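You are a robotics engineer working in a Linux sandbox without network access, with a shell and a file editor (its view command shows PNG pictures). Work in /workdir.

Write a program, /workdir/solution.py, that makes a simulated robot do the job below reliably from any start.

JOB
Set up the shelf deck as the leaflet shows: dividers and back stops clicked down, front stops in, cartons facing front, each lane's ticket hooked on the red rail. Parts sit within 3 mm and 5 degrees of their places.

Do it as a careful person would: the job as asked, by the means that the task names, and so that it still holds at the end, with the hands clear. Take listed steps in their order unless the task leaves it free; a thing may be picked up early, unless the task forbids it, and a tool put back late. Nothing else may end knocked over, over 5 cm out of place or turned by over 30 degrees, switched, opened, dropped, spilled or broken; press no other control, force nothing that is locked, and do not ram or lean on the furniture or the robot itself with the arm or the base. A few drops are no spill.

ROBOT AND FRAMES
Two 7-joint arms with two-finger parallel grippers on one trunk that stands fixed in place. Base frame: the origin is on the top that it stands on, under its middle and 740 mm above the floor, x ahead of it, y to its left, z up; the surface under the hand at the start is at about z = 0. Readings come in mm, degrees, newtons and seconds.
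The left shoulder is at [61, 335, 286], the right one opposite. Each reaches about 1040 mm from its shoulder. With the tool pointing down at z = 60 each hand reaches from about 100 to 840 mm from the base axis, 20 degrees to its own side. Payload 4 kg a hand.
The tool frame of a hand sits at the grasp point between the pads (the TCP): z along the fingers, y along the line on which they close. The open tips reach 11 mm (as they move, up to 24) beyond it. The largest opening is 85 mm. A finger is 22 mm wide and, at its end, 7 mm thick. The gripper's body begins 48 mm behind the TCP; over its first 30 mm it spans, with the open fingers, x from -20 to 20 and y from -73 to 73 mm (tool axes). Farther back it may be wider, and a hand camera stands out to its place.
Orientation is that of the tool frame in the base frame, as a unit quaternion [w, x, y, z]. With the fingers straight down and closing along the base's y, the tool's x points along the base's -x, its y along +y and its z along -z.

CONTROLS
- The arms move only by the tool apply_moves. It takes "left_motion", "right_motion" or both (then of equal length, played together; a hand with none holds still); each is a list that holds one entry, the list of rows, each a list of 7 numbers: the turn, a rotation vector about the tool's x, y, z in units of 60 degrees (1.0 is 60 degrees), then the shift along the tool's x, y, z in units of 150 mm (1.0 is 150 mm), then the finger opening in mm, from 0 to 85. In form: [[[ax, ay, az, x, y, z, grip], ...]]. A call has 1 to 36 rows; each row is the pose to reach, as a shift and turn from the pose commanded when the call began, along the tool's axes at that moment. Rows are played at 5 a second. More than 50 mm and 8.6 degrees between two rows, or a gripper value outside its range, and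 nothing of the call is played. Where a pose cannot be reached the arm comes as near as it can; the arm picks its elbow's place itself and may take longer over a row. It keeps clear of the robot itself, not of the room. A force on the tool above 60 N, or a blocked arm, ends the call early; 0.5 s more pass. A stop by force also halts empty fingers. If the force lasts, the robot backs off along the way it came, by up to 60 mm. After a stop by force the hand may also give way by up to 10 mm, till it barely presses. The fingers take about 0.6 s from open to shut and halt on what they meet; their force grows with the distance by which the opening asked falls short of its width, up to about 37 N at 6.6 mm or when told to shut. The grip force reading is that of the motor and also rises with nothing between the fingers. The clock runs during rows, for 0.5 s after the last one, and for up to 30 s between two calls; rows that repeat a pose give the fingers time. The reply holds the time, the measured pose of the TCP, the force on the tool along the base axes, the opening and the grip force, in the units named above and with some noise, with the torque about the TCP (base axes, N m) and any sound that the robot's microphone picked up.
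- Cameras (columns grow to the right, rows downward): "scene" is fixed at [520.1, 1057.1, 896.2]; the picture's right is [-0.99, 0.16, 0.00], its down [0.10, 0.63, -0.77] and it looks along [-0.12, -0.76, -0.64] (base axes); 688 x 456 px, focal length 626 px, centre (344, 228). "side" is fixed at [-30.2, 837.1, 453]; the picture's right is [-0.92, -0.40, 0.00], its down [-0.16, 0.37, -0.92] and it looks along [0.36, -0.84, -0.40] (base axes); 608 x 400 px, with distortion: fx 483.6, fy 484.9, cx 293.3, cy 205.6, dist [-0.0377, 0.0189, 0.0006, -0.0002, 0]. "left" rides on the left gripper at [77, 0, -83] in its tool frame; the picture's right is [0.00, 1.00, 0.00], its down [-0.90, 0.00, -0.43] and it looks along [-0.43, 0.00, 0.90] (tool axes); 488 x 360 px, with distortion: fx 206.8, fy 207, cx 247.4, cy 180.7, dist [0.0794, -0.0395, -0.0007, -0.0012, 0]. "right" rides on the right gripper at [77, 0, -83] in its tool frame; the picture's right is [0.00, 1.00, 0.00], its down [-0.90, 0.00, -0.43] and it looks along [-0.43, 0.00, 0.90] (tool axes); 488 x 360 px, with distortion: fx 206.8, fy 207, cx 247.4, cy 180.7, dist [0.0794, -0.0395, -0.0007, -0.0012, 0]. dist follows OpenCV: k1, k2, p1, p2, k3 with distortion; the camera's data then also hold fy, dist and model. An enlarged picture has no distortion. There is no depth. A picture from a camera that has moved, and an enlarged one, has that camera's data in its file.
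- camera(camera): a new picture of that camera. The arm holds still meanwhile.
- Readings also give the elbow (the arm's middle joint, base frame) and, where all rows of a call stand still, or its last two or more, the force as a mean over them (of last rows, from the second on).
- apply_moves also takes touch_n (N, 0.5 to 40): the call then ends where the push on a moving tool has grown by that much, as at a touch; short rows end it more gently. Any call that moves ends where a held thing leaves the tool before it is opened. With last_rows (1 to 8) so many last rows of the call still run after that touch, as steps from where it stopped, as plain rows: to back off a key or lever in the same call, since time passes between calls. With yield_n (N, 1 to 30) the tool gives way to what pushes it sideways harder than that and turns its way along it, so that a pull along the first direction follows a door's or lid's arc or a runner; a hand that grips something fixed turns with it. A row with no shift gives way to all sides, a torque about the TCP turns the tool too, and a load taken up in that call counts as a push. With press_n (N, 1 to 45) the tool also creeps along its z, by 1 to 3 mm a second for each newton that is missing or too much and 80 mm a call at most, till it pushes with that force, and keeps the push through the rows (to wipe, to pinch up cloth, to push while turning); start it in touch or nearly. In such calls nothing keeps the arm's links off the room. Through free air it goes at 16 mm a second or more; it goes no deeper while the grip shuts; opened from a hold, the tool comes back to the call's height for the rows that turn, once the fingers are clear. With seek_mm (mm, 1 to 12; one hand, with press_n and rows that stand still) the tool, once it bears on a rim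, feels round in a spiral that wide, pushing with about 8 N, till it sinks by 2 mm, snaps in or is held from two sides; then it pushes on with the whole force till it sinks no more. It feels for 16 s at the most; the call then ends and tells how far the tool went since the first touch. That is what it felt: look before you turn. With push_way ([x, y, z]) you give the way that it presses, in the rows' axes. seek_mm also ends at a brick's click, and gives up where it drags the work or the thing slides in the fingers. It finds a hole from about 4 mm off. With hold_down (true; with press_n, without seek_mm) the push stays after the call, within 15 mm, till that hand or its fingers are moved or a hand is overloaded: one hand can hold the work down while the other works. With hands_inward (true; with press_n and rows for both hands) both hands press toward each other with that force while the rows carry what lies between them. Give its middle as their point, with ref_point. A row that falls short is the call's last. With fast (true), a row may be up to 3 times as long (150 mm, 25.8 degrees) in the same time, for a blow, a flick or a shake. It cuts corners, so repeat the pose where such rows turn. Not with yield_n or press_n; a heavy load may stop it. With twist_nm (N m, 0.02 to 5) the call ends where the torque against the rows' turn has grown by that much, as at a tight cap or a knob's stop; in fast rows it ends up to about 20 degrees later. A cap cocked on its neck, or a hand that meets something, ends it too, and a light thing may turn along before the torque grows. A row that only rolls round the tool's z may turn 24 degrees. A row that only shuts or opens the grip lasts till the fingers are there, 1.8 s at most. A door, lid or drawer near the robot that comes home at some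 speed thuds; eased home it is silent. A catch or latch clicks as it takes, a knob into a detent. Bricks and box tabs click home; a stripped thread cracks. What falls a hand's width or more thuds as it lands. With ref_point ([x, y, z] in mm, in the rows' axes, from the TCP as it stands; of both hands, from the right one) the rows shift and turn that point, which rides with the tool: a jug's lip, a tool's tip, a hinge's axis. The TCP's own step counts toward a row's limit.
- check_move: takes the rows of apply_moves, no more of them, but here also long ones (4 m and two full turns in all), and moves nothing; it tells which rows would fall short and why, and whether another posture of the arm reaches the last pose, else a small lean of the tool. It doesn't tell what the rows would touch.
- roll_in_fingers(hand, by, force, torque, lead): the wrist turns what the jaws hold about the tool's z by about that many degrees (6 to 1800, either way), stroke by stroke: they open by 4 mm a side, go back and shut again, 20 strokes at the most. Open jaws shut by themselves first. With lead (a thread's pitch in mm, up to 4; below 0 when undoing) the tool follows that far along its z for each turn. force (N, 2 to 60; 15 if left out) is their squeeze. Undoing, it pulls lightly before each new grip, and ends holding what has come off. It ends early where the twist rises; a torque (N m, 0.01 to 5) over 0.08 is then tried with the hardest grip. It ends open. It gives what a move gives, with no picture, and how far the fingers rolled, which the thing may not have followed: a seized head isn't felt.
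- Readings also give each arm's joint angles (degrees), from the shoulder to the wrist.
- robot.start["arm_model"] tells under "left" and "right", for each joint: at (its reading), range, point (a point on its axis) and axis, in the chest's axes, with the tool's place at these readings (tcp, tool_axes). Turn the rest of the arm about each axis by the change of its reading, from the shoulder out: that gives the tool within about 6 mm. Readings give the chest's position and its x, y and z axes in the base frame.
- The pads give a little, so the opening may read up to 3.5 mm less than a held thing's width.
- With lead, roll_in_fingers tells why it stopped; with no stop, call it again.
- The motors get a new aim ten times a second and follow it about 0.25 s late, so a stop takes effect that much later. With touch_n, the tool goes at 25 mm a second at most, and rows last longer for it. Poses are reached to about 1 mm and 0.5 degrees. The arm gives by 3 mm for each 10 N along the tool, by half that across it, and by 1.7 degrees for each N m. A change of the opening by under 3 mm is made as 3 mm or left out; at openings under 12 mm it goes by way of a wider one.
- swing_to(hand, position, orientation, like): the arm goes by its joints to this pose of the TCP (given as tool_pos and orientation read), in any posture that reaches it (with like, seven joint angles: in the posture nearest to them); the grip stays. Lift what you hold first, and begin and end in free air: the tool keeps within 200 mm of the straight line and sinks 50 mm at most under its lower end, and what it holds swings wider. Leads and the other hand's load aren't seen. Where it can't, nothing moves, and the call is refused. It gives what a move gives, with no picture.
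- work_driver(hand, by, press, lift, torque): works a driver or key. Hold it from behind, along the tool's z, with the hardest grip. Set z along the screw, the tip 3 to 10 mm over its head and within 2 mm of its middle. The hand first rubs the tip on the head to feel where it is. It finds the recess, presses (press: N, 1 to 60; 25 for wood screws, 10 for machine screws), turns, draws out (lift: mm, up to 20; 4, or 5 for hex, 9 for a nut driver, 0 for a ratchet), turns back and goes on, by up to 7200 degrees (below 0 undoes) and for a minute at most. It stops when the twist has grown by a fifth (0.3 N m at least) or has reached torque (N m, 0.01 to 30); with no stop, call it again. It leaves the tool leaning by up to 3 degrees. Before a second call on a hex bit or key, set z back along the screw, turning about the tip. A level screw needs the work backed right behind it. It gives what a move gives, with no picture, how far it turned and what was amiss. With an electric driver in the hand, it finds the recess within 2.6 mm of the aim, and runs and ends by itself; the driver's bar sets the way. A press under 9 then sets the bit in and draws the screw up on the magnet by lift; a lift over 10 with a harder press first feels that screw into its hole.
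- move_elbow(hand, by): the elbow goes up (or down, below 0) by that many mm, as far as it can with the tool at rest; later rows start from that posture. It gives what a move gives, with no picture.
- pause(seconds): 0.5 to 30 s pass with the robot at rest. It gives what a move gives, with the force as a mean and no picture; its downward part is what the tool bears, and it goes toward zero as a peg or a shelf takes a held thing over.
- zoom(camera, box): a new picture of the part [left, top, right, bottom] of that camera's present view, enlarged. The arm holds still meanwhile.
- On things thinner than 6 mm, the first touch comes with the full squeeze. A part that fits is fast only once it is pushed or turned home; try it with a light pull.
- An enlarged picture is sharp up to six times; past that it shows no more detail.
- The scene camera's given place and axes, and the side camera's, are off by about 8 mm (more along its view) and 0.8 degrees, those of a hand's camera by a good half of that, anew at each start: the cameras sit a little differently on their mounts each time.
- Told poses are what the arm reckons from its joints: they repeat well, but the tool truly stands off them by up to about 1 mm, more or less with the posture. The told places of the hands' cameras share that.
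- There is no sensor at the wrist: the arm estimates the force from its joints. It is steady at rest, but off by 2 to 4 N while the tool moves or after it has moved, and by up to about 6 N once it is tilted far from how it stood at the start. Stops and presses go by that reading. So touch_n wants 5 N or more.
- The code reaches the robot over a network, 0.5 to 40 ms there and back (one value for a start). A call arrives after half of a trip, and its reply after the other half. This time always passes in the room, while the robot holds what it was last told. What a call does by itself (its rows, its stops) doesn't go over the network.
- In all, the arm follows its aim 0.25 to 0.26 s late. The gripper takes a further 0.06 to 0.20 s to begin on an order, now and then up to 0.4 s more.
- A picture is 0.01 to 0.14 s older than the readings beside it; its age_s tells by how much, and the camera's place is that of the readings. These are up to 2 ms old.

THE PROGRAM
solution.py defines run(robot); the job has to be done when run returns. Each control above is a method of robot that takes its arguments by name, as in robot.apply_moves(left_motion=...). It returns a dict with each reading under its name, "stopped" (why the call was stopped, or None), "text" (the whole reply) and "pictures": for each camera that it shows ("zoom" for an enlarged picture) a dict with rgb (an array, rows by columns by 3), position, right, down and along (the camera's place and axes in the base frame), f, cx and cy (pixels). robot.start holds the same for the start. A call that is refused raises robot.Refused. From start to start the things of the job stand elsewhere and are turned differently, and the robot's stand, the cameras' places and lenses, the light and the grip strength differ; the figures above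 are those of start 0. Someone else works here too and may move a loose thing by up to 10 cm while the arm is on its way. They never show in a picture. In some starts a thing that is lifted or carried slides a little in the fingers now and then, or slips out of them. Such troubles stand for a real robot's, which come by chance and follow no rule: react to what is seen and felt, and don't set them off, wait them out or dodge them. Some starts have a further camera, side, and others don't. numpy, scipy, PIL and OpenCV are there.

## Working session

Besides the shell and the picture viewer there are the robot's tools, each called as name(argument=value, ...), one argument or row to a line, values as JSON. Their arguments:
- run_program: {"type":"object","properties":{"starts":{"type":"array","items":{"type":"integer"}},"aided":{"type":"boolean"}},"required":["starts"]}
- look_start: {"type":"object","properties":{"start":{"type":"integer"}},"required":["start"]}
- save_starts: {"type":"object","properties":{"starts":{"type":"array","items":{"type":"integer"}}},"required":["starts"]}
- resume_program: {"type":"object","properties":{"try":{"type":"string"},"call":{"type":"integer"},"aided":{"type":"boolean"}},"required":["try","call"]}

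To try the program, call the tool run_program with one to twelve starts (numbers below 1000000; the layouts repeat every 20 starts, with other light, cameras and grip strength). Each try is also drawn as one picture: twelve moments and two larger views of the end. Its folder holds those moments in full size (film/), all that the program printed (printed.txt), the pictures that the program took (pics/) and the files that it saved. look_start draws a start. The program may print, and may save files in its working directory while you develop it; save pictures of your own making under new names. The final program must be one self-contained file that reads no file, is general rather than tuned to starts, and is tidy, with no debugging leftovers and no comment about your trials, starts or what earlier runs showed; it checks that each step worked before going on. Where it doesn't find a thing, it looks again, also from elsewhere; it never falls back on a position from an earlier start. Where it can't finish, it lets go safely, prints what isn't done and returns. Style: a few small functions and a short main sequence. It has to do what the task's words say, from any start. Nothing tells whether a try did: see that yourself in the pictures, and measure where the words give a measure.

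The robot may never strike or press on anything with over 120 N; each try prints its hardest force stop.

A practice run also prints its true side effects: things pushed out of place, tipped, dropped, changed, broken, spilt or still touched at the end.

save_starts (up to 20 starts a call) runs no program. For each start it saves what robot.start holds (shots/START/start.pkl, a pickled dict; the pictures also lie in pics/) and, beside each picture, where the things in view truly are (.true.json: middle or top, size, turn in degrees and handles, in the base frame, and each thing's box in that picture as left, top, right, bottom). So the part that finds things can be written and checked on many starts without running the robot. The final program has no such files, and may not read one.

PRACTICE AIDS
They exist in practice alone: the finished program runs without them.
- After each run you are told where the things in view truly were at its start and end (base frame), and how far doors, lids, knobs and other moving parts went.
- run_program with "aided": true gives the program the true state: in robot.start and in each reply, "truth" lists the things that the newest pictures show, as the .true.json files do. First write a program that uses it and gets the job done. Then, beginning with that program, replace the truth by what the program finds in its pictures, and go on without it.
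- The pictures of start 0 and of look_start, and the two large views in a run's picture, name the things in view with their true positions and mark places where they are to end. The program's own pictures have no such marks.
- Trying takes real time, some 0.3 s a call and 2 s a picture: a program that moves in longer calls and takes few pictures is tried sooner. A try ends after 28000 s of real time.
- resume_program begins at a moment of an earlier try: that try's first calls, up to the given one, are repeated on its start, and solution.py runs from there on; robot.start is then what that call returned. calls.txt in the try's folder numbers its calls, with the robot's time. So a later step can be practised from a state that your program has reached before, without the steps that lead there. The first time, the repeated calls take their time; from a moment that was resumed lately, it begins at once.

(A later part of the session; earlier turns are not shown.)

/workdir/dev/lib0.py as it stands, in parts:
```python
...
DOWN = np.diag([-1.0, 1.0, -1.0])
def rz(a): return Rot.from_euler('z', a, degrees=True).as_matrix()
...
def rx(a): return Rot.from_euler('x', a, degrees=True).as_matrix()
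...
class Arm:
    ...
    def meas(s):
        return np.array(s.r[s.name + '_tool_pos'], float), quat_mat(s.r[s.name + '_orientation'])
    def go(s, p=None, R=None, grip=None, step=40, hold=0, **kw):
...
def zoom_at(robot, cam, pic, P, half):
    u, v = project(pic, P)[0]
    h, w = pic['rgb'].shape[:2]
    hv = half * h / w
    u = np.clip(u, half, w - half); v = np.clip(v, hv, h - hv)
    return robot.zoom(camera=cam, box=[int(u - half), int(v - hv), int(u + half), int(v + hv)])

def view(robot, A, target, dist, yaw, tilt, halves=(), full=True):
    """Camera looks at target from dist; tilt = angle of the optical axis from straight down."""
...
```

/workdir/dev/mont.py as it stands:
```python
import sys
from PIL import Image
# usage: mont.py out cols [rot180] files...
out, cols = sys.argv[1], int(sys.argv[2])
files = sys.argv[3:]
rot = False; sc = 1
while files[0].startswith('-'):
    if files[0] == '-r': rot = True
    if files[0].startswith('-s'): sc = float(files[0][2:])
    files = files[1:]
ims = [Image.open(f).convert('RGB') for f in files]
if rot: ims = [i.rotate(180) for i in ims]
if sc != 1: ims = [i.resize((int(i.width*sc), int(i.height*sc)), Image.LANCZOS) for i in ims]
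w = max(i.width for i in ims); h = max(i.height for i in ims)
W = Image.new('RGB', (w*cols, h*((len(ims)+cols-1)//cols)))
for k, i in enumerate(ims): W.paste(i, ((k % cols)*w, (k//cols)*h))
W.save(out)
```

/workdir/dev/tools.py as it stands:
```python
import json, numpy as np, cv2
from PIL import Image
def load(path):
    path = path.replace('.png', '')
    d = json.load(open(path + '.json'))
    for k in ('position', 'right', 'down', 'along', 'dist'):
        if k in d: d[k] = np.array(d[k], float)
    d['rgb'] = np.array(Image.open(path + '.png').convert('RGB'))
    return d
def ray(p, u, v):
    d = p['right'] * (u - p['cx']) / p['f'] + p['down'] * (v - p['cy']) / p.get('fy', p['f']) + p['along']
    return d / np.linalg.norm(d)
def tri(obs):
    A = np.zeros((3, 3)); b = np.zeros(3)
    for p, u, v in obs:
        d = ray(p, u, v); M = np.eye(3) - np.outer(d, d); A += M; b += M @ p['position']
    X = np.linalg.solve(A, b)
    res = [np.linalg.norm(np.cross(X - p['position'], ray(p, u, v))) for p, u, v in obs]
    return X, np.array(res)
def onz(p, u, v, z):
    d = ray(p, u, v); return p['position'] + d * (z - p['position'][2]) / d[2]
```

run_program(
  starts=[0],
)

```text
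start 0: the program ran to its end; ended at 61 s after 40 calls; force stops 0; side effects: none; picture: runs/006_start0/film.png
truly, at the start (base frame, mm): front stop middle [304.0, -169.0, 28.0], turned -76.0 degrees; serum carton middle [538.0, -181.0, 50.0], turned -91.0 degrees; serum carton middle [613.0, -150.0, 50.0], turned -68.0 degrees; price ticket middle [199.0, -210.0, 39.0], turned -103.0 degrees; front stop middle [323.0, -244.0, 28.0], turned -76.0 degrees; serum carton middle [431.0, -123.0, 50.0], turned -97.0 degrees; serum carton middle [561.0, -275.0, 50.0], turned -96.0 degrees; price ticket middle [181.0, -286.0, 39.0], turned -103.0 degrees; front stop middle [343.0, -320.0, 28.0], turned -76.0 degrees; serum carton middle [415.0, -251.0, 50.0], turned -73.0 degrees; serum carton middle [498.0, -48.0, 50.0], turned -72.0 degrees; price ticket middle [217.0, -134.0, 39.0], turned -103.0 degrees; lane divider middle [229.0, 238.0, 29.0], turned -106.0 degrees; lane divider middle [223.0, 304.0, 29.0], turned -94.0 degrees; lane divider middle [310.0, 345.0, 29.0], turned -90.0 degrees; lane divider middle [267.0, 406.0, 29.0], turned -107.0 degrees
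truly, at the end (base frame, mm): front stop middle [304.0, -169.0, 28.0], turned -76.0 degrees; serum carton middle [538.0, -181.0, 50.0], turned -91.0 degrees; serum carton middle [613.0, -150.0, 50.0], turned -68.0 degrees; front stop middle [323.0, -244.0, 28.0], turned -76.0 degrees; serum carton middle [431.0, -123.0, 50.0], turned -97.0 degrees; serum carton middle [561.0, -275.0, 50.0], turned -96.0 degrees; front stop middle [343.0, -320.0, 28.0], turned -76.0 degrees; serum carton middle [415.0, -251.0, 50.0], turned -73.0 degrees; serum carton middle [498.0, -48.0, 50.0], turned -72.0 degrees; price ticket middle [217.0, -134.0, 39.0], turned -103.0 degrees; lane divider middle [229.0, 238.0, 29.0], turned -106.0 degrees; lane divider middle [223.0, 304.0, 29.0], turned -94.0 degrees; lane divider middle [310.0, 345.0, 29.0], turned -90.0 degrees; lane divider middle [352.0, 166.0, 63.0], turned -90.0 degrees; back stop middle [391.0, 292.0, 37.0], turned -67.0 degrees; back stop middle [426.0, 226.0, 37.0], turned -92.0 degrees
lift 42.7 [267.1, 405.6, 169.9] F [0.4, -0.2, 0.7] T [-0.11, -0.15, -0.16] gap 3.0 32.3 None ["left joints allow a turn about the tool's z of: [190.0, -210.0]"] []
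hover 46.3 [353.9, 165.9, 103.4] F [-0.4, -0.2, -0.1] T [-0.06, -0.1, 0.22] gap 3.0 31.5 None ["left joints allow a turn about the tool's z of: [290.0, -220.0]"] []
tcp [251.  94. 209.] err [0.1 0.4 0.2] [ 0.2 -0.  -0.1] None [35.6, 26.2, -55.5, 111.5, 56.2, 50.7, 93.2]
down 52.0 [354.4, 165.9, 91.0] F [-0.6, -0.6, 1.4] T [-0.06, -0.13, -0.03] gap 3.0 32.1 stopped in row 9 (left hand): the force on the tool changed by as much as was asked; the commanded pose now lies on the row's line, as far along as the tool got ["left joints allow a turn about the tool's z of: [280.0, -190.0]", "stopped in row 9 (left hand): the force on the tool changed by as much as was asked; the commanded pose now lies on the row's line, as far along as the tool got"] ['stopped in row 9 (left hand)']
press10 53.5 [354.6, 165.6, 90.9] F [-1.9, 0.6, 11.7] T [0.02, -0.04, -0.03] gap 3.0 31.9 None ["left joints allow a turn about the tool's z of: [280.0, -190.0]"] []
press20 55.0 [354.4, 166.0, 89.6] F [-3.0, 2.8, 19.9] T [-0.19, 0.03, -0.07] gap 3.0 31.9 None ["left joints allow a turn about the tool's z of: [280.0, -190.0]", 'heard: snap'] ['heard']
press30 56.5 [354.4, 165.9, 89.6] F [-4.2, 4.0, 28.1] T [-0.19, 0.08, -0.06] gap 3.0 31.6 None ["left joints allow a turn about the tool's z of: [280.0, -190.0]"] []
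press40 58.0 [354.4, 165.9, 89.6] F [-5.6, 5.4, 38.9] T [-0.19, 0.12, -0.07] gap 3.0 31.7 None ["left joints allow a turn about the tool's z of: [280.0, -190.0]"] []
open 59.7 [354.8, 166.0, 89.5] F [-0.6, -0.1, 0.5] T [-0.31, -0.21, 0.04] gap 24.8 0.0 None ["left joints allow a turn about the tool's z of: [280.0, -190.0]"] []
up 61.0 [354.5, 166.1, 135.3] F [0.0, -0.6, 1.4] T [-0.17, -0.19, -0.12] gap 24.8 0.2 None ["left joints allow a turn about the tool's z of: [290.0, -190.0]"] []
{'stopped': None, 'text': "right hand would fall short: row 1, 2 (row 1: the arm would meet the robot's body; short by 64.0 mm and 0.0 degrees; no clear posture reaches the last pose from here; it does with the tool turned by [4.0, 28.0, 9.0] degrees about the base axes)", 'right hand would fall short': "row 1, 2 (row 1: the arm would meet the robot's body; short by 64.0 mm and 0.0 degrees; no clear posture reaches the last pose from here; it does with the tool turned by [4.0, 28.0, 9.0] degrees about the base axes)", 'pictures': {}}
```

```bash
cd /workdir; head -7 runs/006_start0/printed.txt | cut -c1-150; P=runs/006_start0/pics; ls $P/*.png | xargs -n1 basename | tr '\n' ' '; python3 dev/mont.py view/a.png 3 $(ls $P/*.png | tail -n +5)
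```

```text
above 8.6 [340.1, 69.8, 70.0] F [-0.7, -0.9, -0.6] T [-0.04, -0.28, 0.06] gap 0.0 29.8 None ["left joints allow a turn about the tool's z of: [280.0, 
deck 10.8 [340.0, 69.5, 58.0] F [-0.3, 0.0, 1.9] T [-0.29, -0.04, 0.01] gap 0.0 29.6 stopped in row 8 (left hand): the force on the tool changed by as
table 20.9 [329.1, 500.1, 23.8] F [0.0, 0.0, 1.8] T [-0.41, -0.01, 0.2] gap 0.0 29.0 stopped in row 10 (left hand): the force on the tool changed by a
table34 26.4 [330.5, 500.5, 23.3] F [-1.5, -0.2, 1.5] T [-0.34, -0.34, 0.22] gap 34.0 0.1 stopped in row 12 (left hand): the force on the tool changed
table56 32.3 [329.5, 499.9, 19.8] F [0.1, 1.0, 0.7] T [-0.28, -0.05, 0.09] gap 55.9 0.1 stopped in row 13 (left hand): the force on the tool changed b
around 40.3 [268.0, 405.1, 55.7] F [0.0, 0.8, 1.2] T [-0.4, -0.13, 0.0] gap 24.8 0.0 None ["left joints allow a turn about the tool's z of: [230.0, -1
grip 41.6 [268.0, 405.1, 55.6] F [0.0, 0.7, 1.0] T [-0.4, -0.11, 0.02] gap 3.0 31.9 None ["left joints allow a turn about the tool's z of: [230.0, -14
000_left.png 000_right.png 000_scene.png 000_side.png 024_left.png 029_left.png 033_left.png 034_zoom.png 036_right.png 037_zoom.png 040_right.png 048_right.png 049_zoom.png 
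```

View /workdir/view/a.png

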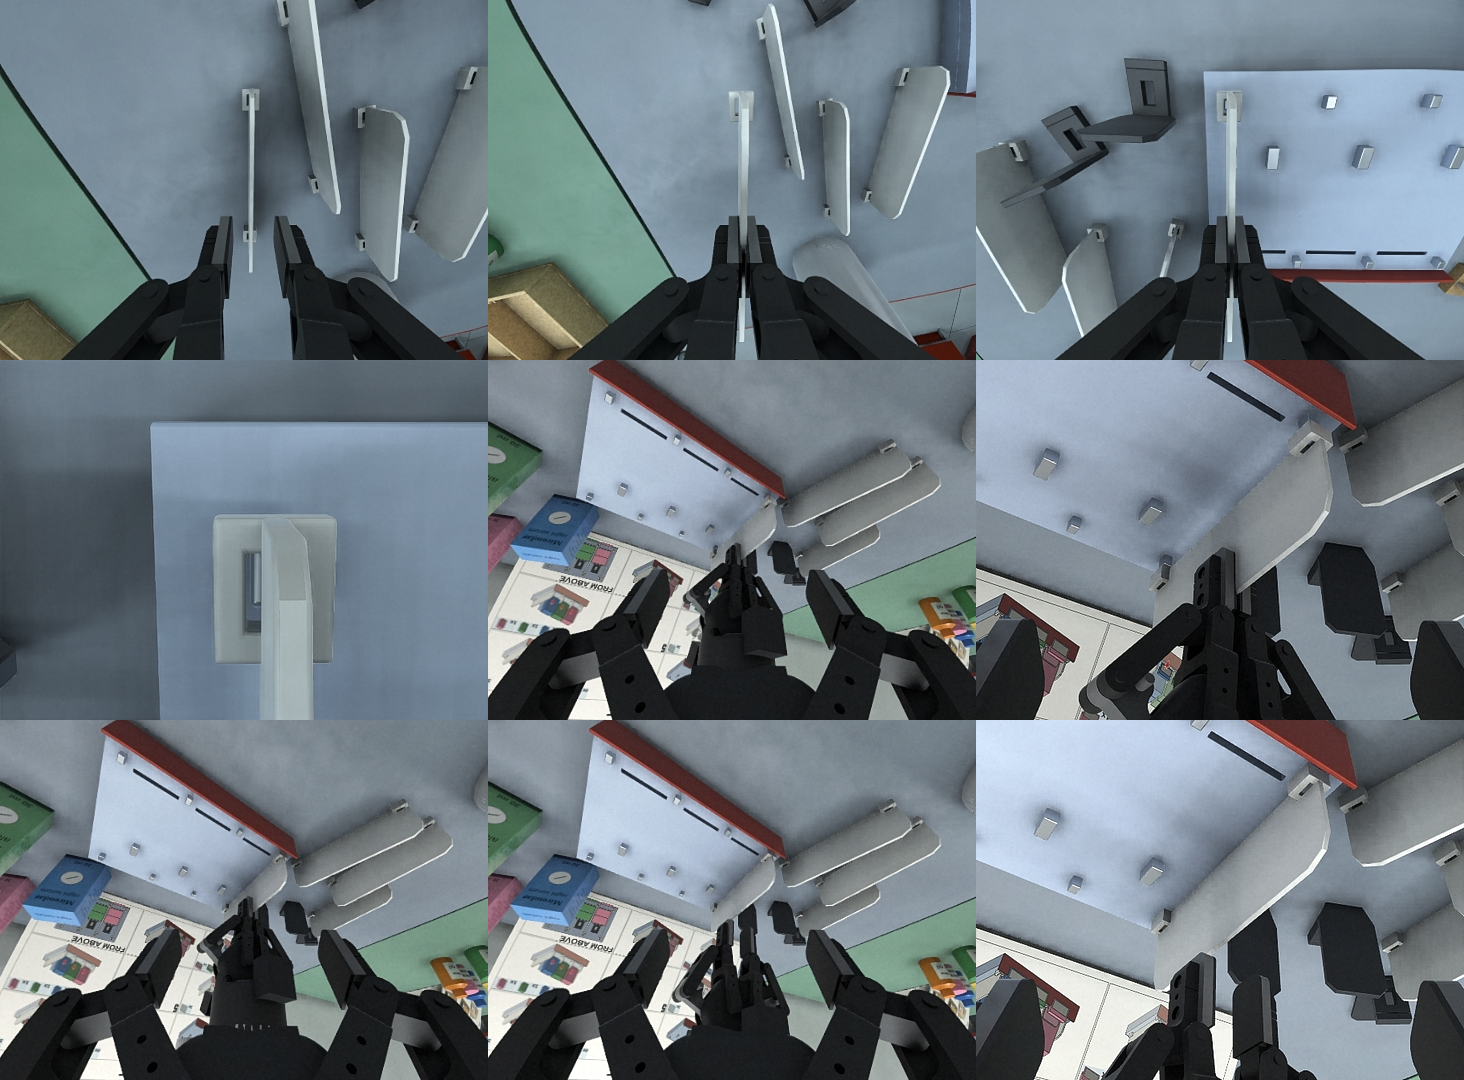

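```bash
cd /workdir
mkdir -p dev/src; cat > dev/src/10_geometry.py <<'EOF'
import cv2
import numpy as np
from scipy.optimize import least_squares
from scipy.spatial import ConvexHull
from scipy.spatial.transform import Rotation


# ---------------------------------------------------------------- geometry (mm, degrees)

def pose(x=0.0, y=0.0, z=0.0, yaw=0.0, pitch=0.0, roll=0.0):
    T = np.eye(4)
    T[:3, :3] = Rotation.from_euler("xyz", [roll, pitch, yaw], degrees=True).as_matrix()
    T[:3, 3] = x, y, z
    return T


def twist(v):
    """The pose of a shift v[:3] and a rotation vector v[3:]."""
    T = np.eye(4)
    T[:3, :3] = Rotation.from_rotvec(np.radians(v[3:6])).as_matrix()
    T[:3, 3] = v[:3]
    return T


def untwist(T):
    return np.r_[T[:3, 3], np.degrees(Rotation.from_matrix(T[:3, :3]).as_rotvec())]


def inverse(T):
    return np.linalg.inv(T)


def apply(T, points):
    return np.asarray(points, float) @ T[:3, :3].T + T[:3, 3]


def heading(T):
    return np.degrees(np.arctan2(T[1, 0], T[0, 0]))


def offset(A, B):
    """Distance and angle between two poses."""
    v = untwist(inverse(A) @ B)
    return np.linalg.norm(v[:3]), np.linalg.norm(v[3:])


def box(x0, x1, y0, y1, z0, z1):
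    return np.array([[x, y, z] for x in (x0, x1) for y in (y0, y1) for z in (z0, z1)], float)


def plate(half_outline, axis, a, b):
    """A plate from a to b along an axis, its outline mirrored about the upright middle line."""
    return np.array([np.insert([s * u, z], axis, t) for u, z in half_outline for s in (-1, 1) for t in (a, b)], float)


def hole(x, y, z, half_x, half_y):
    return np.array([[x + a * half_x, y + b * half_y, z] for a, b in ((-1, -1), (1, -1), (1, 1), (-1, 1))], float)


class Shape:
    """Convex solids and the rims of holes, with points sampled along their edges."""

    def __init__(self, solids, rims=(), step=3.0):
        self.solids, self.planes = solids, []
        self.corners = np.vstack(solids)
        edges = []
        for corners in solids:
            hull = ConvexHull(corners)
            normals = hull.equations[:, :3]
            self.planes.append(np.unique(hull.equations.round(5), axis=0))
            for i, k in np.ndindex(hull.neighbors.shape):
                j = hull.neighbors[i, k]
                if j > i and normals[i] @ normals[j] < 0.999:
                    edges.append((*corners[np.delete(hull.simplices[i], k)], normals[i], normals[j]))
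        for rim in rims:
            normal = np.cross(rim[1] - rim[0], rim[2] - rim[1])
            normal /= np.linalg.norm(normal)
            edges += [(a, b, normal, normal) for a, b in zip(rim, np.roll(rim, -1, axis=0))]
        samples = []
        for a, b, n1, n2 in edges:
            length = np.linalg.norm(b - a)
            count = int(np.clip(length / step, 1, 30))
            samples += [(a + (b - a) * (k + 0.5) / count, (b - a) / length, n1, n2) for k in range(count)]
        samples = np.array(samples)
        open_air = self.distance(samples[:, 0] + 0.3 * (samples[:, 2] + samples[:, 3])) > 0
        self.points, self.tangents, self.n1, self.n2 = samples[open_air].transpose(1, 0, 2)

    def distance(self, points):
        """A lower bound of each point's distance to the solids, negative inside them."""
        return np.min([(points @ p[:, :3].T + p[:, 3]).max(axis=-1) for p in self.planes], axis=0)

    def hides(self, points, eye, margin=-0.05):
        """Which points have a solid between themselves and the eye."""
        rays = eye - points
        hidden = np.zeros(len(points), bool)
        for p in self.planes:
            slope = rays @ p[:, :3].T
            t = (margin - points @ p[:, :3].T - p[:, 3]) / np.where(np.abs(slope) < 1e-9, 1e-9, slope)
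            enter = np.where(slope < 0, t, 0).max(axis=1).clip(0)
            leave = np.where(slope < 0, 1, t).min(axis=1).clip(None, 1)
            hidden |= leave > enter
        return hidden

    def seen_from(self, eye):
        rays = eye - self.points
        rays /= np.linalg.norm(rays, axis=1, keepdims=True)
        facing = np.maximum((rays * self.n1).sum(1), (rays * self.n2).sum(1)) > 0.05
        return facing & ~self.hides(self.points, eye)

EOF
cat > dev/src/20_shapes.py <<'EOF'

# ---------------------------------------------------------------- the things of the job
# Every part's frame has x toward the shelf's back, y to the left and z up from its underside.

DECK_TOP = 34.0
LANES = (64.0, 0.0, -64.0)
DIVIDER_LINES = (96.0, 32.0, -32.0, -96.0)

DECK = Shape(
    [box(-83.2, 86.8, -112, 112, 0, DECK_TOP), box(-85.9, -83.2, -112, 112, 0, DECK_TOP + 12)]
    + [box(x - 3.8, x + 3.8, y - 2.8, y + 2.8, DECK_TOP, DECK_TOP + 7.6) for x in (-69, 69) for y in DIVIDER_LINES]
    + [box(24.4, 39.6, y - 3.6, y + 3.6, DECK_TOP, DECK_TOP + 7.6) for y in LANES],
    [hole(-62.1, y, DECK_TOP, 1.9, 22.5) for y in LANES])
DIVIDER = Shape(
    [plate([(77, 1), (77, 43), (72.5, 53.3), (62, 58)], 1, -1.5, 1.5)]
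    + [box(x - 8, x + 8, -7, 7, 0, 9) for x in (-69, 69)], step=2.0)
BACK_STOP = Shape(
    [plate([(14, 0), (21, 16), (21, 68), (15, 74)], 0, -20, -16), box(-16, 22, -14, 14, 0, 9)],
    [hole(0, 0, 9, 8.6, 4.65), hole(0, 0, 0, 8.6, 4.65)[::-1]], step=2.0)
FRONT_STOP = Shape([plate([(22, 0), (22, 42), (18, 46)], 0, -1.5, 1.5)], step=1.5)
CARTON = Shape([box(-17, 17, -28, 28, 0, 100)])
TICKET = Shape([box(-4.5, -2.2, -24, 24, 0, 22), box(-4.5, 4.3, -24, 24, 22, 38), box(2, 4.3, -24, 24, 11, 22)], step=2.0)
SLOT_RACK = Shape([box(-22, 22, -115, 115, 0, 16)], [hole(0, y, 16, 1.9, 23) for y in (-78, 0, 78)], step=5.0)
HOOK_RACK = Shape([box(-20, 20, -115, 115, 0, 12), box(-1, 1, -115, 115, 12, 42)], step=5.0)


def tip_reach(gap):
    """How far the finger tips stand beyond the TCP."""
    return np.sqrt(57.5 ** 2 - (gap / 2 - 5.5) ** 2) - 33.3


def hand_shape(gap):
    """The gripper, its camera and the wrist in the tool frame."""
    y, tip = gap / 2, tip_reach(gap)
    elbow = np.interp(gap, [0, 50, 85], [57, 62, 63]), np.interp(gap, [0, 85], [-65, -90])

    def link(half_x, outline):
        return [np.array([[x, s * u, z] for u, z in outline for x in (-half_x, half_x)]) for s in (-1, 1)]

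    ring = np.array([[np.cos(a), np.sin(a)] for a in np.arange(8) * np.pi / 4])
    return Shape(
        link(11, [(y, tip), (y + 7, tip), (y + 8, tip - 38), (y, tip - 38)])
        + link(8, [(y + 7, tip - 14), (y + 15, tip - 36), (y + 32, tip - 49), (y + 2, tip - 50)])
        + link(19.5, [(y + 2, tip - 44), (y + 8, tip - 39), (y + 14, tip - 44), (19, -78), (7, -78)])
        + link(14, [(y + 22, tip - 46), (y + 31, tip - 48), (elbow[0] + 7, elbow[1]), (elbow[0] + 5, elbow[1] - 8), (30, -90)])
        + [box(-20, 20, -30, 30, -78, -48), np.array([[*(42 * r), z] for r in ring for z in (-78, -150)]),
           np.array([[*(50 * r), z] for r in ring for z in (-150, -330)]),
           box(40, 102, -24, 24, -125, -70)], step=7.0)

EOF
cat > dev/src/30_vision.py <<'EOF'

# ---------------------------------------------------------------- pictures

class View:
    """A picture without distortion, and the camera that took it."""

    def __init__(self, picture, arm):
        self.f, self.centre = picture["f"], np.array([picture["cx"], picture["cy"]]) - 0.5
        self.rgb = np.ascontiguousarray(picture["rgb"])
        self.valid = np.ones(self.rgb.shape[:2], np.uint8)
        if "dist" in picture:
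            K = np.array([[self.f, 0, self.centre[0]], [0, self.f, self.centre[1]], [0, 0, 1]])
            lens = K.copy()
            lens[1, 1] = picture["fy"]
            maps = cv2.initUndistortRectifyMap(lens, np.array(picture["dist"]), None, K, self.rgb.shape[1::-1], cv2.CV_32FC1)
            self.rgb = cv2.remap(self.rgb, *maps, cv2.INTER_CUBIC, borderMode=cv2.BORDER_REPLICATE)
            self.valid = cv2.remap(self.valid, *maps, cv2.INTER_NEAREST)
        self.log = cv2.GaussianBlur(np.log(self.rgb.astype(np.float32) + 15), (0, 0), 0.8)
        self.told = np.eye(4)
        self.told[:3, :3] = Rotation.from_matrix(np.c_[picture["right"], picture["down"], picture["along"]]).as_matrix()
        self.told[:3, 3] = picture["position"]
        self.arm, self.tool, self.hand = arm, arm.tool, hand_shape(arm.gap)

    @property
    def camera(self):
        return self.told @ self.arm.mount

    def project(self, points, camera=None):
        q = apply(inverse(self.camera if camera is None else camera), points)
        return self.f * q[..., :2] / np.maximum(q[..., 2:], 1.0) + self.centre

    def scale(self, point):
        """Pixels per mm at a point."""
        return self.f / max(apply(inverse(self.camera), point)[2], 20.0)

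    def lookup(self, image, uv, outside=0.0):
        """Nearest pixel values of a map of this picture."""
        u, v = np.rint(uv[..., 0]).astype(int), np.rint(uv[..., 1]).astype(int)
        inside = (u >= 0) & (u < image.shape[1]) & (v >= 0) & (v < image.shape[0])
        return np.where(inside, image[v * inside, u * inside], outside)

    def shows(self, points, others=()):
        """Which points lie in the picture and are hidden neither by the hand nor by other things."""
        ok = self.lookup(cv2.erode(self.valid, np.ones((7, 7)), borderValue=0), self.project(points)) > 0
        for shape, T, margin in [(self.hand, self.tool, 0.5)] + [(s, T, -0.05) for s, T in others]:
            back = inverse(T)
            ok &= ~shape.hides(apply(back, points), apply(back, self.camera[:3, 3]), margin)
        return ok


class Edges:
    """For the visible edge points of a shape at a pose, the edges found beside them in a view."""

    def __init__(self, shape, T, view, reach, others=()):
        points = apply(T, shape.points)
        use = shape.seen_from(apply(inverse(T), view.camera[:3, 3])) & view.shows(points, others)
        self.view, self.count, self.scale = view, use.sum(), view.scale(points.mean(0))
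        self.points, self.normals, self.found = np.zeros((0, 3)), np.zeros((0, 2)), np.zeros((0, 2))
        if not self.count:
            return
        uv = view.project(points[use])
        along = view.project(apply(T, shape.points + 0.01 * shape.tangents)[use]) - uv
        along /= np.linalg.norm(along, axis=1, keepdims=True) + 1e-12
        across = along[:, ::-1] * [-1, 1]
        radius = max(2.0, reach * self.scale)
        s = np.arange(-int(2 * radius) - 2, int(2 * radius) + 3) / 2
        lines = [(uv[:, None] + e * along[:, None] + s[:, None] * across[:, None]).astype(np.float32) for e in (-1.5, 0, 1.5)]
        profile = np.mean([cv2.remap(view.log, xy, None, cv2.INTER_LINEAR, borderMode=cv2.BORDER_REPLICATE) for xy in lines], 0)
        g = 2 * np.sqrt((np.gradient(profile, axis=1) ** 2).mean(2))
        peak = (g[:, 1:-1] >= g[:, :-2]) & (g[:, 1:-1] >= g[:, 2:]) & (g[:, 1:-1] > 0.012)
        merit = peak * np.sqrt(g[:, 1:-1]) * np.exp(-(s[1:-1] / radius) ** 2)
        i, k = np.arange(len(uv)), merit.argmax(1) + 1
        before, at, after = g[i, k - 1], g[i, k], g[i, k + 1]
        shift = s[k] + 0.25 * (before - after) / np.minimum(before - 2 * at + after, -1e-9)
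        hit = merit.max(1) > 0
        self.points, self.normals, self.found = shape.points[use][hit], across[hit], (uv + shift[:, None] * across)[hit]

    def errors(self, T, camera=None):
        """How far, in mm, the shape's edges at pose T miss the found ones."""
        uv = self.view.project(apply(T, self.points), camera)
        return ((uv - self.found) * self.normals).sum(1) / self.scale


def solve(errors, sigma, spread):
    """Robust least squares for small corrections whose expected sizes are sigma (0: fixed)."""
    sigma = np.array(sigma, float)
    free = np.flatnonzero(sigma)
    x = np.zeros(len(sigma))
    for _ in range(4):
        e = errors(x)
        J = np.array([errors(x + 0.01 * np.eye(len(x))[k]) - e for k in free]).T / 0.01
        w = 1 / (1 + (e / spread) ** 2) / spread ** 2 / 4
        prior = np.diag(sigma[free] ** -2.0)
        x[free] -= np.linalg.solve(J.T * w @ J + prior, J.T * w @ e + prior @ x[free])
    return x


def fit(shape, T, views, sigma, reach=3.0, others=(), pivot=None):
    """Pull a shape onto the edges in the views. Its pose may change along and about the pivot's axes.

    Returns the pose and the share of its visible edge points that have an edge on them."""
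    pivot = T if pivot is None else pivot
    start = inverse(pivot) @ T
    x = np.zeros(6)
    for r in [reach * 0.7 ** k for k in range(12) if reach * 0.7 ** k > 0.7] + [0.7, 0.7]:
        edges = [Edges(shape, T, view, r, others) for view in views]
        if sum(len(e.points) for e in edges) < 8:
            return T, 0.0
        spread = max(r / 4, 0.4 / max(e.scale for e in edges))
        x = x + solve(lambda d: np.concatenate([e.errors(pivot @ twist(x + d) @ start) for e in edges]), sigma, spread)
        T = pivot @ twist(x) @ start
    hits = sum((np.abs(e.errors(T)) < max(0.5, 1.0 / e.scale)).sum() for e in edges)
    return T, hits / sum(e.count for e in edges)


def edge_maps(view, tolerance):
    """For eight directions, how clearly an edge of that direction passes within tolerance pixels."""
    gx, gy = (cv2.Sobel(view.log, cv2.CV_32F, *order, scale=1 / 8) for order in ((1, 0), (0, 1)))
    xx, yy, xy = (cv2.blur((a * b).mean(2), (3, 3)) for a, b in ((gx, gx), (gy, gy), (gx, gy)))
    strength = np.clip((np.hypot(xx - yy, 2 * xy) ** 0.5 - 0.008) / 0.03, 0, 1)
    angle = 0.5 * np.arctan2(2 * xy, xx - yy)
    disc = cv2.getStructuringElement(cv2.MORPH_ELLIPSE, (2 * int(tolerance / 2) + 1,) * 2)
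    maps = [cv2.dilate(strength * np.sin(angle - k * np.pi / 8) ** 8, disc) for k in range(8)]
    return np.dstack([cv2.GaussianBlur(m, (0, 0), max(tolerance / 3, 0.5)) for m in maps])


def edge_scores(shape, poses, view, tolerance, count=120):
    """How well the edges in a view bear out each of many poses of a shape, from 0 to 1."""
    maps = edge_maps(view, tolerance * view.scale(poses[:, :3, 3].mean(0)))
    pick = np.linspace(0, len(shape.points) - 1, count).astype(int)
    points, tangents, n1, n2 = (a[pick].astype(np.float32) for a in (shape.points, shape.tangents, shape.n1, shape.n2))
    h, w = view.valid.shape
    scores = []
    for M in np.array_split((inverse(view.camera) @ poses).astype(np.float32), len(poses) // 4000 + 1):
        turn = M[:, :3, :3].transpose(0, 2, 1)
        q, d = points @ turn + M[:, None, :3, 3], tangents @ turn
        facing = np.minimum((n1 @ turn * q).sum(2), (n2 @ turn * q).sum(2)) < 0
        xy = q[..., :2] / np.maximum(q[..., 2:], 1)
        along = d[..., :2] - xy * d[..., 2:]
        k = np.rint(np.arctan2(along[..., 1], along[..., 0]) * 8 / np.pi).astype(int) % 8
        u, v = np.rint(view.f * xy + view.centre).astype(int).transpose(2, 0, 1)
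        inside = (u >= 0) & (u < w) & (v >= 0) & (v < h)
        value = np.where(inside, maps[v * inside, u * inside, k], 0.15)
        scores.append((value * facing).sum(1) / np.maximum(facing.sum(1), 1))
    return np.concatenate(scores)


def spread_over(xs, ys, yaws, rest=np.eye(4)):
    """All poses with these places and turns on the top, for one way of resting on it."""
    poses = np.repeat(np.array([pose(yaw=a) @ rest for a in yaws])[None], len(xs) * len(ys), axis=0)
    poses[:, :, :2, 3] += np.stack(np.meshgrid(xs, ys), -1).reshape(-1, 1, 2)
    return poses.reshape(-1, 4, 4)


def peaks(poses, scores, count, apart):
    """The best poses that lie apart from each other."""
    scores, best = scores.copy(), []
    while len(best) < count and scores.max() > 0:
        best.append(poses[scores.argmax()])
        scores[np.abs(poses[:, :3, 3] - best[-1][:3, 3]).max(1) < apart] = 0
    return best

EOF
cat > dev/dbg.py <<'EOF'
"""Offline helpers: load the program's parts and its pictures."""
import glob, json, os, sys, time, pickle
os.environ['OMP_NUM_THREADS'] = '1'; os.environ['OPENBLAS_NUM_THREADS'] = '1'
for f in sorted(glob.glob('/workdir/dev/src/*.py')):
    exec(compile(open(f).read(), f, 'exec'))
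from tools import load
np.set_printoptions(precision=2, suppress=True, linewidth=170)
TOOL_CAM = np.eye(4); TOOL_CAM[:3, :3] = Rotation.from_matrix(np.c_[[0, 1, 0], [-0.9022, 0, -0.4313], [-0.4313, 0, 0.9022]]).as_matrix(); TOOL_CAM[:3, 3] = [76.6, 0, -83.5]
class FakeArm:
    def __init__(s, mount=None, gap=85): s.mount = np.eye(4) if mount is None else mount; s.gap = gap; s.tool = np.eye(4)
def vload(path, arm):
    p = load(path); T = np.eye(4); T[:3, :3] = Rotation.from_matrix(np.c_[p['right'], p['down'], p['along']]).as_matrix(); T[:3, 3] = p['position']
    arm.tool = T @ inverse(TOOL_CAM)
    return View(p, arm)
def overlay(view, items, hand=False, gamma=0.7, up=1):
    im = np.ascontiguousarray((255 * (view.rgb / 255.) ** gamma).astype(np.uint8))
    if up != 1: im = cv2.resize(im, None, fx=up, fy=up, interpolation=cv2.INTER_CUBIC)
    if hand: items = list(items) + [(view.hand, view.tool, (0, 255, 255))]
    for it in items:
        shape, T = it[:2]; col = it[2] if len(it) > 2 else (255, 255, 0)
        ok = shape.seen_from(apply(inverse(T), view.camera[:3, 3]))
        for u, v in np.rint((view.project(apply(T, shape.points[ok])) + .5) * up - .5).astype(int):
            if 0 <= u < im.shape[1] and 0 <= v < im.shape[0]: im[v, u] = col
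    return im
def sheet(ims, name, cols=4):
    ims = [i if i.ndim == 3 else np.dstack([i] * 3) for i in ims]
    ims = [i if i.dtype == np.uint8 else (np.clip(i, 0, 1) * 255).astype(np.uint8) for i in ims]
    while len(ims) % cols: ims.append(ims[0] * 0)
    cv2.imwrite(name, np.ascontiguousarray(np.vstack([np.hstack(ims[i:i + cols]) for i in range(0, len(ims), cols)])[..., ::-1]))
def xyz(T): return np.r_[T[:3, 3], Rotation.from_matrix(T[:3, :3]).as_euler('xyz', degrees=True)[::-1]]
def truth(s):
    T = {}
    for f in glob.glob(f'/workdir/shots/{s % 20}/pics/*.true.json'):
        for t in json.load(open(f))['things']: T[(t['name'], tuple(t['centre']))] = t
    return list(T.values())
def oldmount(m):
    M = np.eye(4); M[:3, 3] = m[:3]; M[:3, :3] = Rotation.from_rotvec(np.radians(m[3:])).as_matrix().T; return M
EOF
cat > dev/t1.py <<'EOF'
import sys; sys.path.insert(0,'dev')
from dbg import *
ims=[]
for s in range(20):
    best=None; t=time.time()
    for cam in ('left','right'):
        v=vload(f'shots/{s}/pics/000_{cam}',FakeArm())
        P=spread_over(np.arange(150,520,8),np.arange(-100,400,8),np.arange(-20,21,4))
        sc=edge_scores(DECK,P,v,8)
        for T in peaks(P,sc,2,30):
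            T2,q=fit(DECK,T,[v],[10,10,10,1,1,5],8)
            if best is None or q>best[0]: best=(q,T2,v,cam,sc.max())
    print(s,best[3],round(best[0],2),round(best[4],2),xyz(best[1]),round(time.time()-t,1))
    ims.append(overlay(best[2],[(DECK,best[1])],hand=True))
sheet(ims[:8],'view/a.png')
EOF
python3 dev/t1.py
```

```text
0 left 0.0 0.88 [358.  68.   0.   0.   0.   0.] 1.0
1 left 0.0 0.53 [350. 172.   0.   0.   0.   0.] 1.0
2 left 0.0 0.76 [350.  68.   0.   0.   0.   0.] 0.9
3 left 0.0 0.56 [470.  76.   0.   0.   0.   0.] 1.0
4 left 0.0 0.65 [350.  68.   0.   0.   0.   0.] 0.9
5 left 0.0 0.71 [350.  76.   0.   0.   0.   0.] 1.0
6 left 0.0 0.9 [358. 172.   0.   0.   0.   0.] 1.0
7 left 0.0 0.77 [350. 172.   0.   0.   0.   0.] 1.0
8 left 0.0 0.51 [494.  60.   0.   0.   0.   0.] 0.9
9 left 0.0 0.81 [358.  76.   0.   0.   0.   0.] 0.9
10 left 0.0 0.71 [350.  68.   0.   0.   0.   0.] 1.0
11 left 0.0 0.63 [310. 116.   0.   0.   0.   0.] 1.0
12 left 0.0 0.86 [350.  68.   0.   0.   0.   0.] 1.0
13 left 0.0 0.85 [350.  68.   0.   0.   0.   0.] 0.9
14 left 0.0 0.58 [470. 244.   0.   4.   0.   0.] 0.9
15 left 0.0 0.5 [510. 236.   0.   0.   0.   0.] 1.0
16 left 0.0 0.72 [350.  76.   0.   0.   0.   0.] 0.9
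17 left 0.0 0.51 [518. 140.   0.  -4.   0.   0.] 0.9
18 left 0.0 0.74 [302. 116.   0.   0.   0.   0.] 0.9
19 left 0.0 0.8 [358.  76.   0.   0.   0.   0.] 0.9
```

View /workdir/view/a.png

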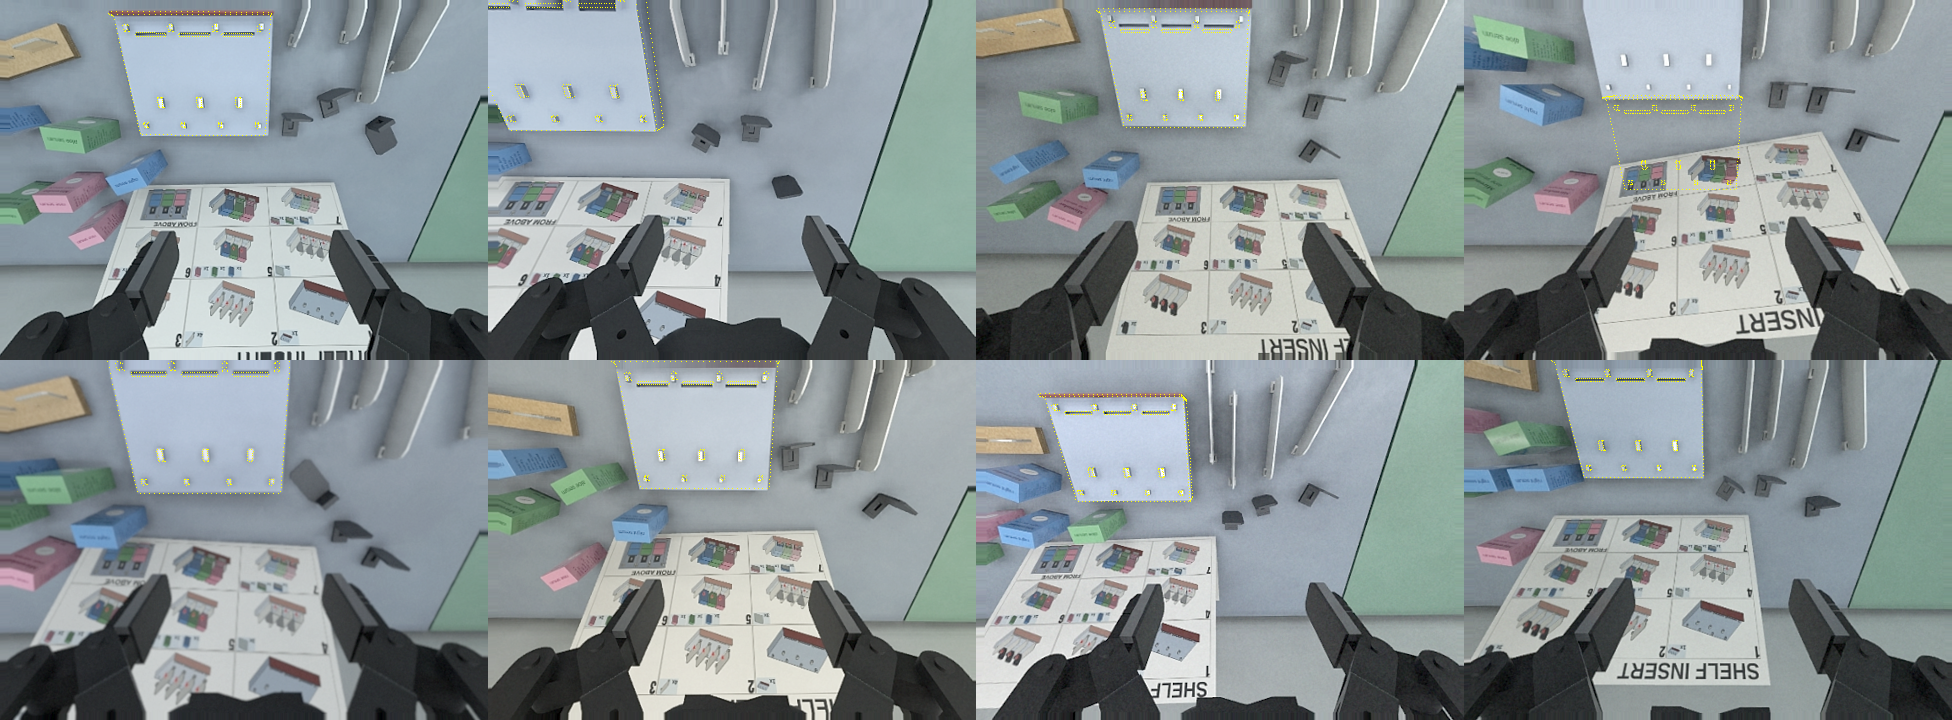

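```bash
cd /workdir; python3 - <<'EOF'
import re
s=open('dev/src/20_shapes.py').read()
s=s.replace('''def hand_shape(gap):
    """The gripper, its camera and the wrist in the tool frame."""''','''@functools.lru_cache(maxsize=None)
def hand_shape(gap, whole=True):
    """The gripper in the tool frame; the whole hand also has its camera and the wrist."""''')
s=s.replace('''np.array([[*(42 * r), z] for r in ring for z in (-78, -150)]),
           np.array([[*(50 * r), z] for r in ring for z in (-150, -330)]),
           box(40, 102, -24, 24, -125, -70)], step=7.0)''','''np.array([[*(42 * r), z] for r in ring for z in (-78, -150)])]
        + whole * [np.array([[*(50 * r), z] for r in ring for z in (-150, -330)]), box(40, 102, -24, 24, -125, -70)], step=7.0)''')
open('dev/src/20_shapes.py','w').write(s)
s=open('dev/src/10_geometry.py').read()
s=s.replace('import cv2\n','import functools\n\nimport cv2\n',1)
open('dev/src/10_geometry.py','w').write(s)
s=open('dev/src/30_vision.py').read()
s=s.replace('hand_shape(arm.gap)','hand_shape(round(arm.gap), whole=False)')
open('dev/src/30_vision.py','w').write(s)
EOF
cat > dev/ex5.py <<'EOF'
def say(tag, A):
    r = A.r; n = A.name
    print(tag, r['clock'], r[n + '_tool_pos'], 'F', r[n + '_ft_force'], 'gap', r[n + '_finger_gap'], r[n + '_gripper_force'], (r['stopped'] or '')[:60], r.get('heard'))
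def run(robot):
    L, R = Arm(robot, 'left'), Arm(robot, 'right')
    R.go([330, -200, 260], rz(0) @ rx(50) @ DOWN)
    L.go([420, 150, 200], DOWN, grip=3, hold=3)
    def shot(tag):
        print(tag, L.r['left_tool_pos'], L.r['left_orientation'], L.r['left_finger_gap'])
        pic = robot.camera(camera='right')['pictures']['right']
        zoom_at(robot, 'right', pic, [420, 150, 300], 150)
    shot('a')
    L.go(R=rz(90) @ DOWN, hold=2); shot('b')
    L.go(grip=45, hold=4); shot('c')
    L.go(grip=85, hold=4); shot('d')
    L.go([340, 70, 100], rz(90) @ DOWN, grip=0, hold=2)
    L.go([340, 70, 70], hold=2); say('above', L)
    L.go([340, 70, 45], step=2, touch_n=5); say('deck', L)
    L.go(hold=4, press_n=40); L.p, L.R = L.meas(); say('press', L)
    L.r = robot.pause(seconds=1); say('pause', L)
    L.go(hold=3); say('still', L)
    L.go(L.p + [0, 0, 30], hold=3); say('up30', L)
    L.r = robot.pause(seconds=1); say('pause', L)
    L.go(L.p + [0, 0, 30], hold=3); say('up60', L)
    for k in range(4):
        L.go(L.p + [0.3, 0, 0], hold=2); say('nudge', L)
EOF
cat dev/lib0.py dev/ex5.py > solution.py
```

```text
(no output)
```

run_program(
  starts=[0],
)

```text
start 0: the program ran to its end; ended at 29 s after 26 calls; force stops 0; side effects: none; picture: runs/007_start0/film.png
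truly, at the start (base frame, mm): front stop middle [304.0, -169.0, 28.0], turned -76.0 degrees; serum carton middle [538.0, -181.0, 50.0], turned -91.0 degrees; serum carton middle [613.0, -150.0, 50.0], turned -68.0 degrees; price ticket middle [199.0, -210.0, 39.0], turned -103.0 degrees; front stop middle [323.0, -244.0, 28.0], turned -76.0 degrees; serum carton middle [431.0, -123.0, 50.0], turned -97.0 degrees; serum carton middle [561.0, -275.0, 50.0], turned -96.0 degrees; price ticket middle [181.0, -286.0, 39.0], turned -103.0 degrees; front stop middle [343.0, -320.0, 28.0], turned -76.0 degrees; serum carton middle [415.0, -251.0, 50.0], turned -73.0 degrees; serum carton middle [498.0, -48.0, 50.0], turned -72.0 degrees; price ticket middle [217.0, -134.0, 39.0], turned -103.0 degrees; lane divider middle [229.0, 238.0, 29.0], turned -106.0 degrees; lane divider middle [223.0, 304.0, 29.0], turned -94.0 degrees; lane divider middle [310.0, 345.0, 29.0], turned -90.0 degrees; lane divider middle [267.0, 406.0, 29.0], turned -107.0 degrees
truly, at the end (base frame, mm): front stop middle [304.0, -169.0, 28.0], turned -76.0 degrees; serum carton middle [538.0, -181.0, 50.0], turned -91.0 degrees; serum carton middle [613.0, -150.0, 50.0], turned -68.0 degrees; price ticket middle [199.0, -210.0, 39.0], turned -103.0 degrees; front stop middle [323.0, -244.0, 28.0], turned -76.0 degrees; serum carton middle [431.0, -123.0, 50.0], turned -97.0 degrees; serum carton middle [561.0, -275.0, 50.0], turned -96.0 degrees; price ticket middle [181.0, -286.0, 39.0], turned -103.0 degrees; front stop middle [343.0, -320.0, 28.0], turned -76.0 degrees; serum carton middle [415.0, -251.0, 50.0], turned -73.0 degrees; serum carton middle [498.0, -48.0, 50.0], turned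 -72.0 degrees; price ticket middle [217.0, -134.0, 39.0], turned -103.0 degrees; lane divider middle [229.0, 238.0, 29.0], turned -106.0 degrees; lane divider middle [223.0, 304.0, 29.0], turned -94.0 degrees; lane divider middle [310.0, 345.0, 29.0], turned -90.0 degrees; lane divider middle [267.0, 406.0, 29.0], turned -107.0 degrees
a [420.1, 149.8, 200.0] [0.001, -0.001, 1.0, 0.001] 3.7
b [420.1, 149.5, 200.1] [-0.001, 0.708, -0.706, -0.002] 3.7
c [420.0, 149.5, 199.9] [-0.001, 0.708, -0.706, -0.002] 45.1
d [420.0, 149.5, 199.9] [-0.001, 0.708, -0.706, -0.002] 85.1
above 13.8 [339.6, 69.9, 70.1] F [0.0, -0.4, 1.6] gap 0.0 29.1  None
deck 16.1 [339.8, 69.6, 57.9] F [-0.6, 0.2, 1.9] gap 0.0 29.9 stopped in row 9 (left hand): the force on the tool changed  None
press 17.6 [339.9, 69.6, 57.8] F [-6.7, 6.2, 39.9] gap 0.0 29.8  None
pause 19.1 [339.9, 69.5, 57.8] F [-6.3, 6.9, 40.1] gap 0.0 30.0  None
still 20.4 [340.0, 69.5, 57.8] F [-7.0, 8.5, 41.5] gap 0.0 30.1  None
up30 21.8 [339.8, 69.7, 70.8] F [0.2, 0.8, 0.0] gap 0.0 28.9  None
pause 23.2 [339.9, 69.7, 70.9] F [0.4, 0.8, -0.1] gap 0.0 30.0  None
up60 24.6 [339.8, 69.8, 101.3] F [-0.1, 0.6, 1.1] gap 0.0 29.3  None
nudge 25.6 [339.8, 69.8, 101.2] F [0.0, 0.7, 1.0] gap 0.0 30.0  None
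nudge 26.8 [340.8, 69.7, 101.0] F [-0.2, 0.7, 0.4] gap 0.0 29.8  None
nudge 27.9 [340.8, 69.6, 101.0] F [-0.2, 0.6, 0.2] gap 0.0 29.7  None
nudge 29.0 [340.8, 69.6, 101.0] F [-0.3, 0.9, 0.2] gap 0.0 29.8  None
```

```bash
cd /workdir
cat > dev/t2.py <<'EOF'
import sys; sys.path.insert(0,'dev')
from dbg import *
A=FakeArm(oldmount(np.array([-1.26,3.57,-9.95,.14,.23,.16])))
fs=sorted(glob.glob('runs/007_start0/pics/0*_zoom.png'))
ims=[]
for f,yaw,gap in zip(fs,(0,90,90,90),(4,4,45,85)):
    v=vload(f,A); T=pose(420,149.6,200,yaw)@pose(pitch=180)
    s=hand_shape(gap); s2=Shape(s.solids,step=2)
    ims.append(overlay(v,[(s2,T)],up=2,gamma=0.5)[:,150:-150])
sheet(ims,'view/a.png',4)
EOF
python3 dev/t2.py
```

```text
(no output)
```

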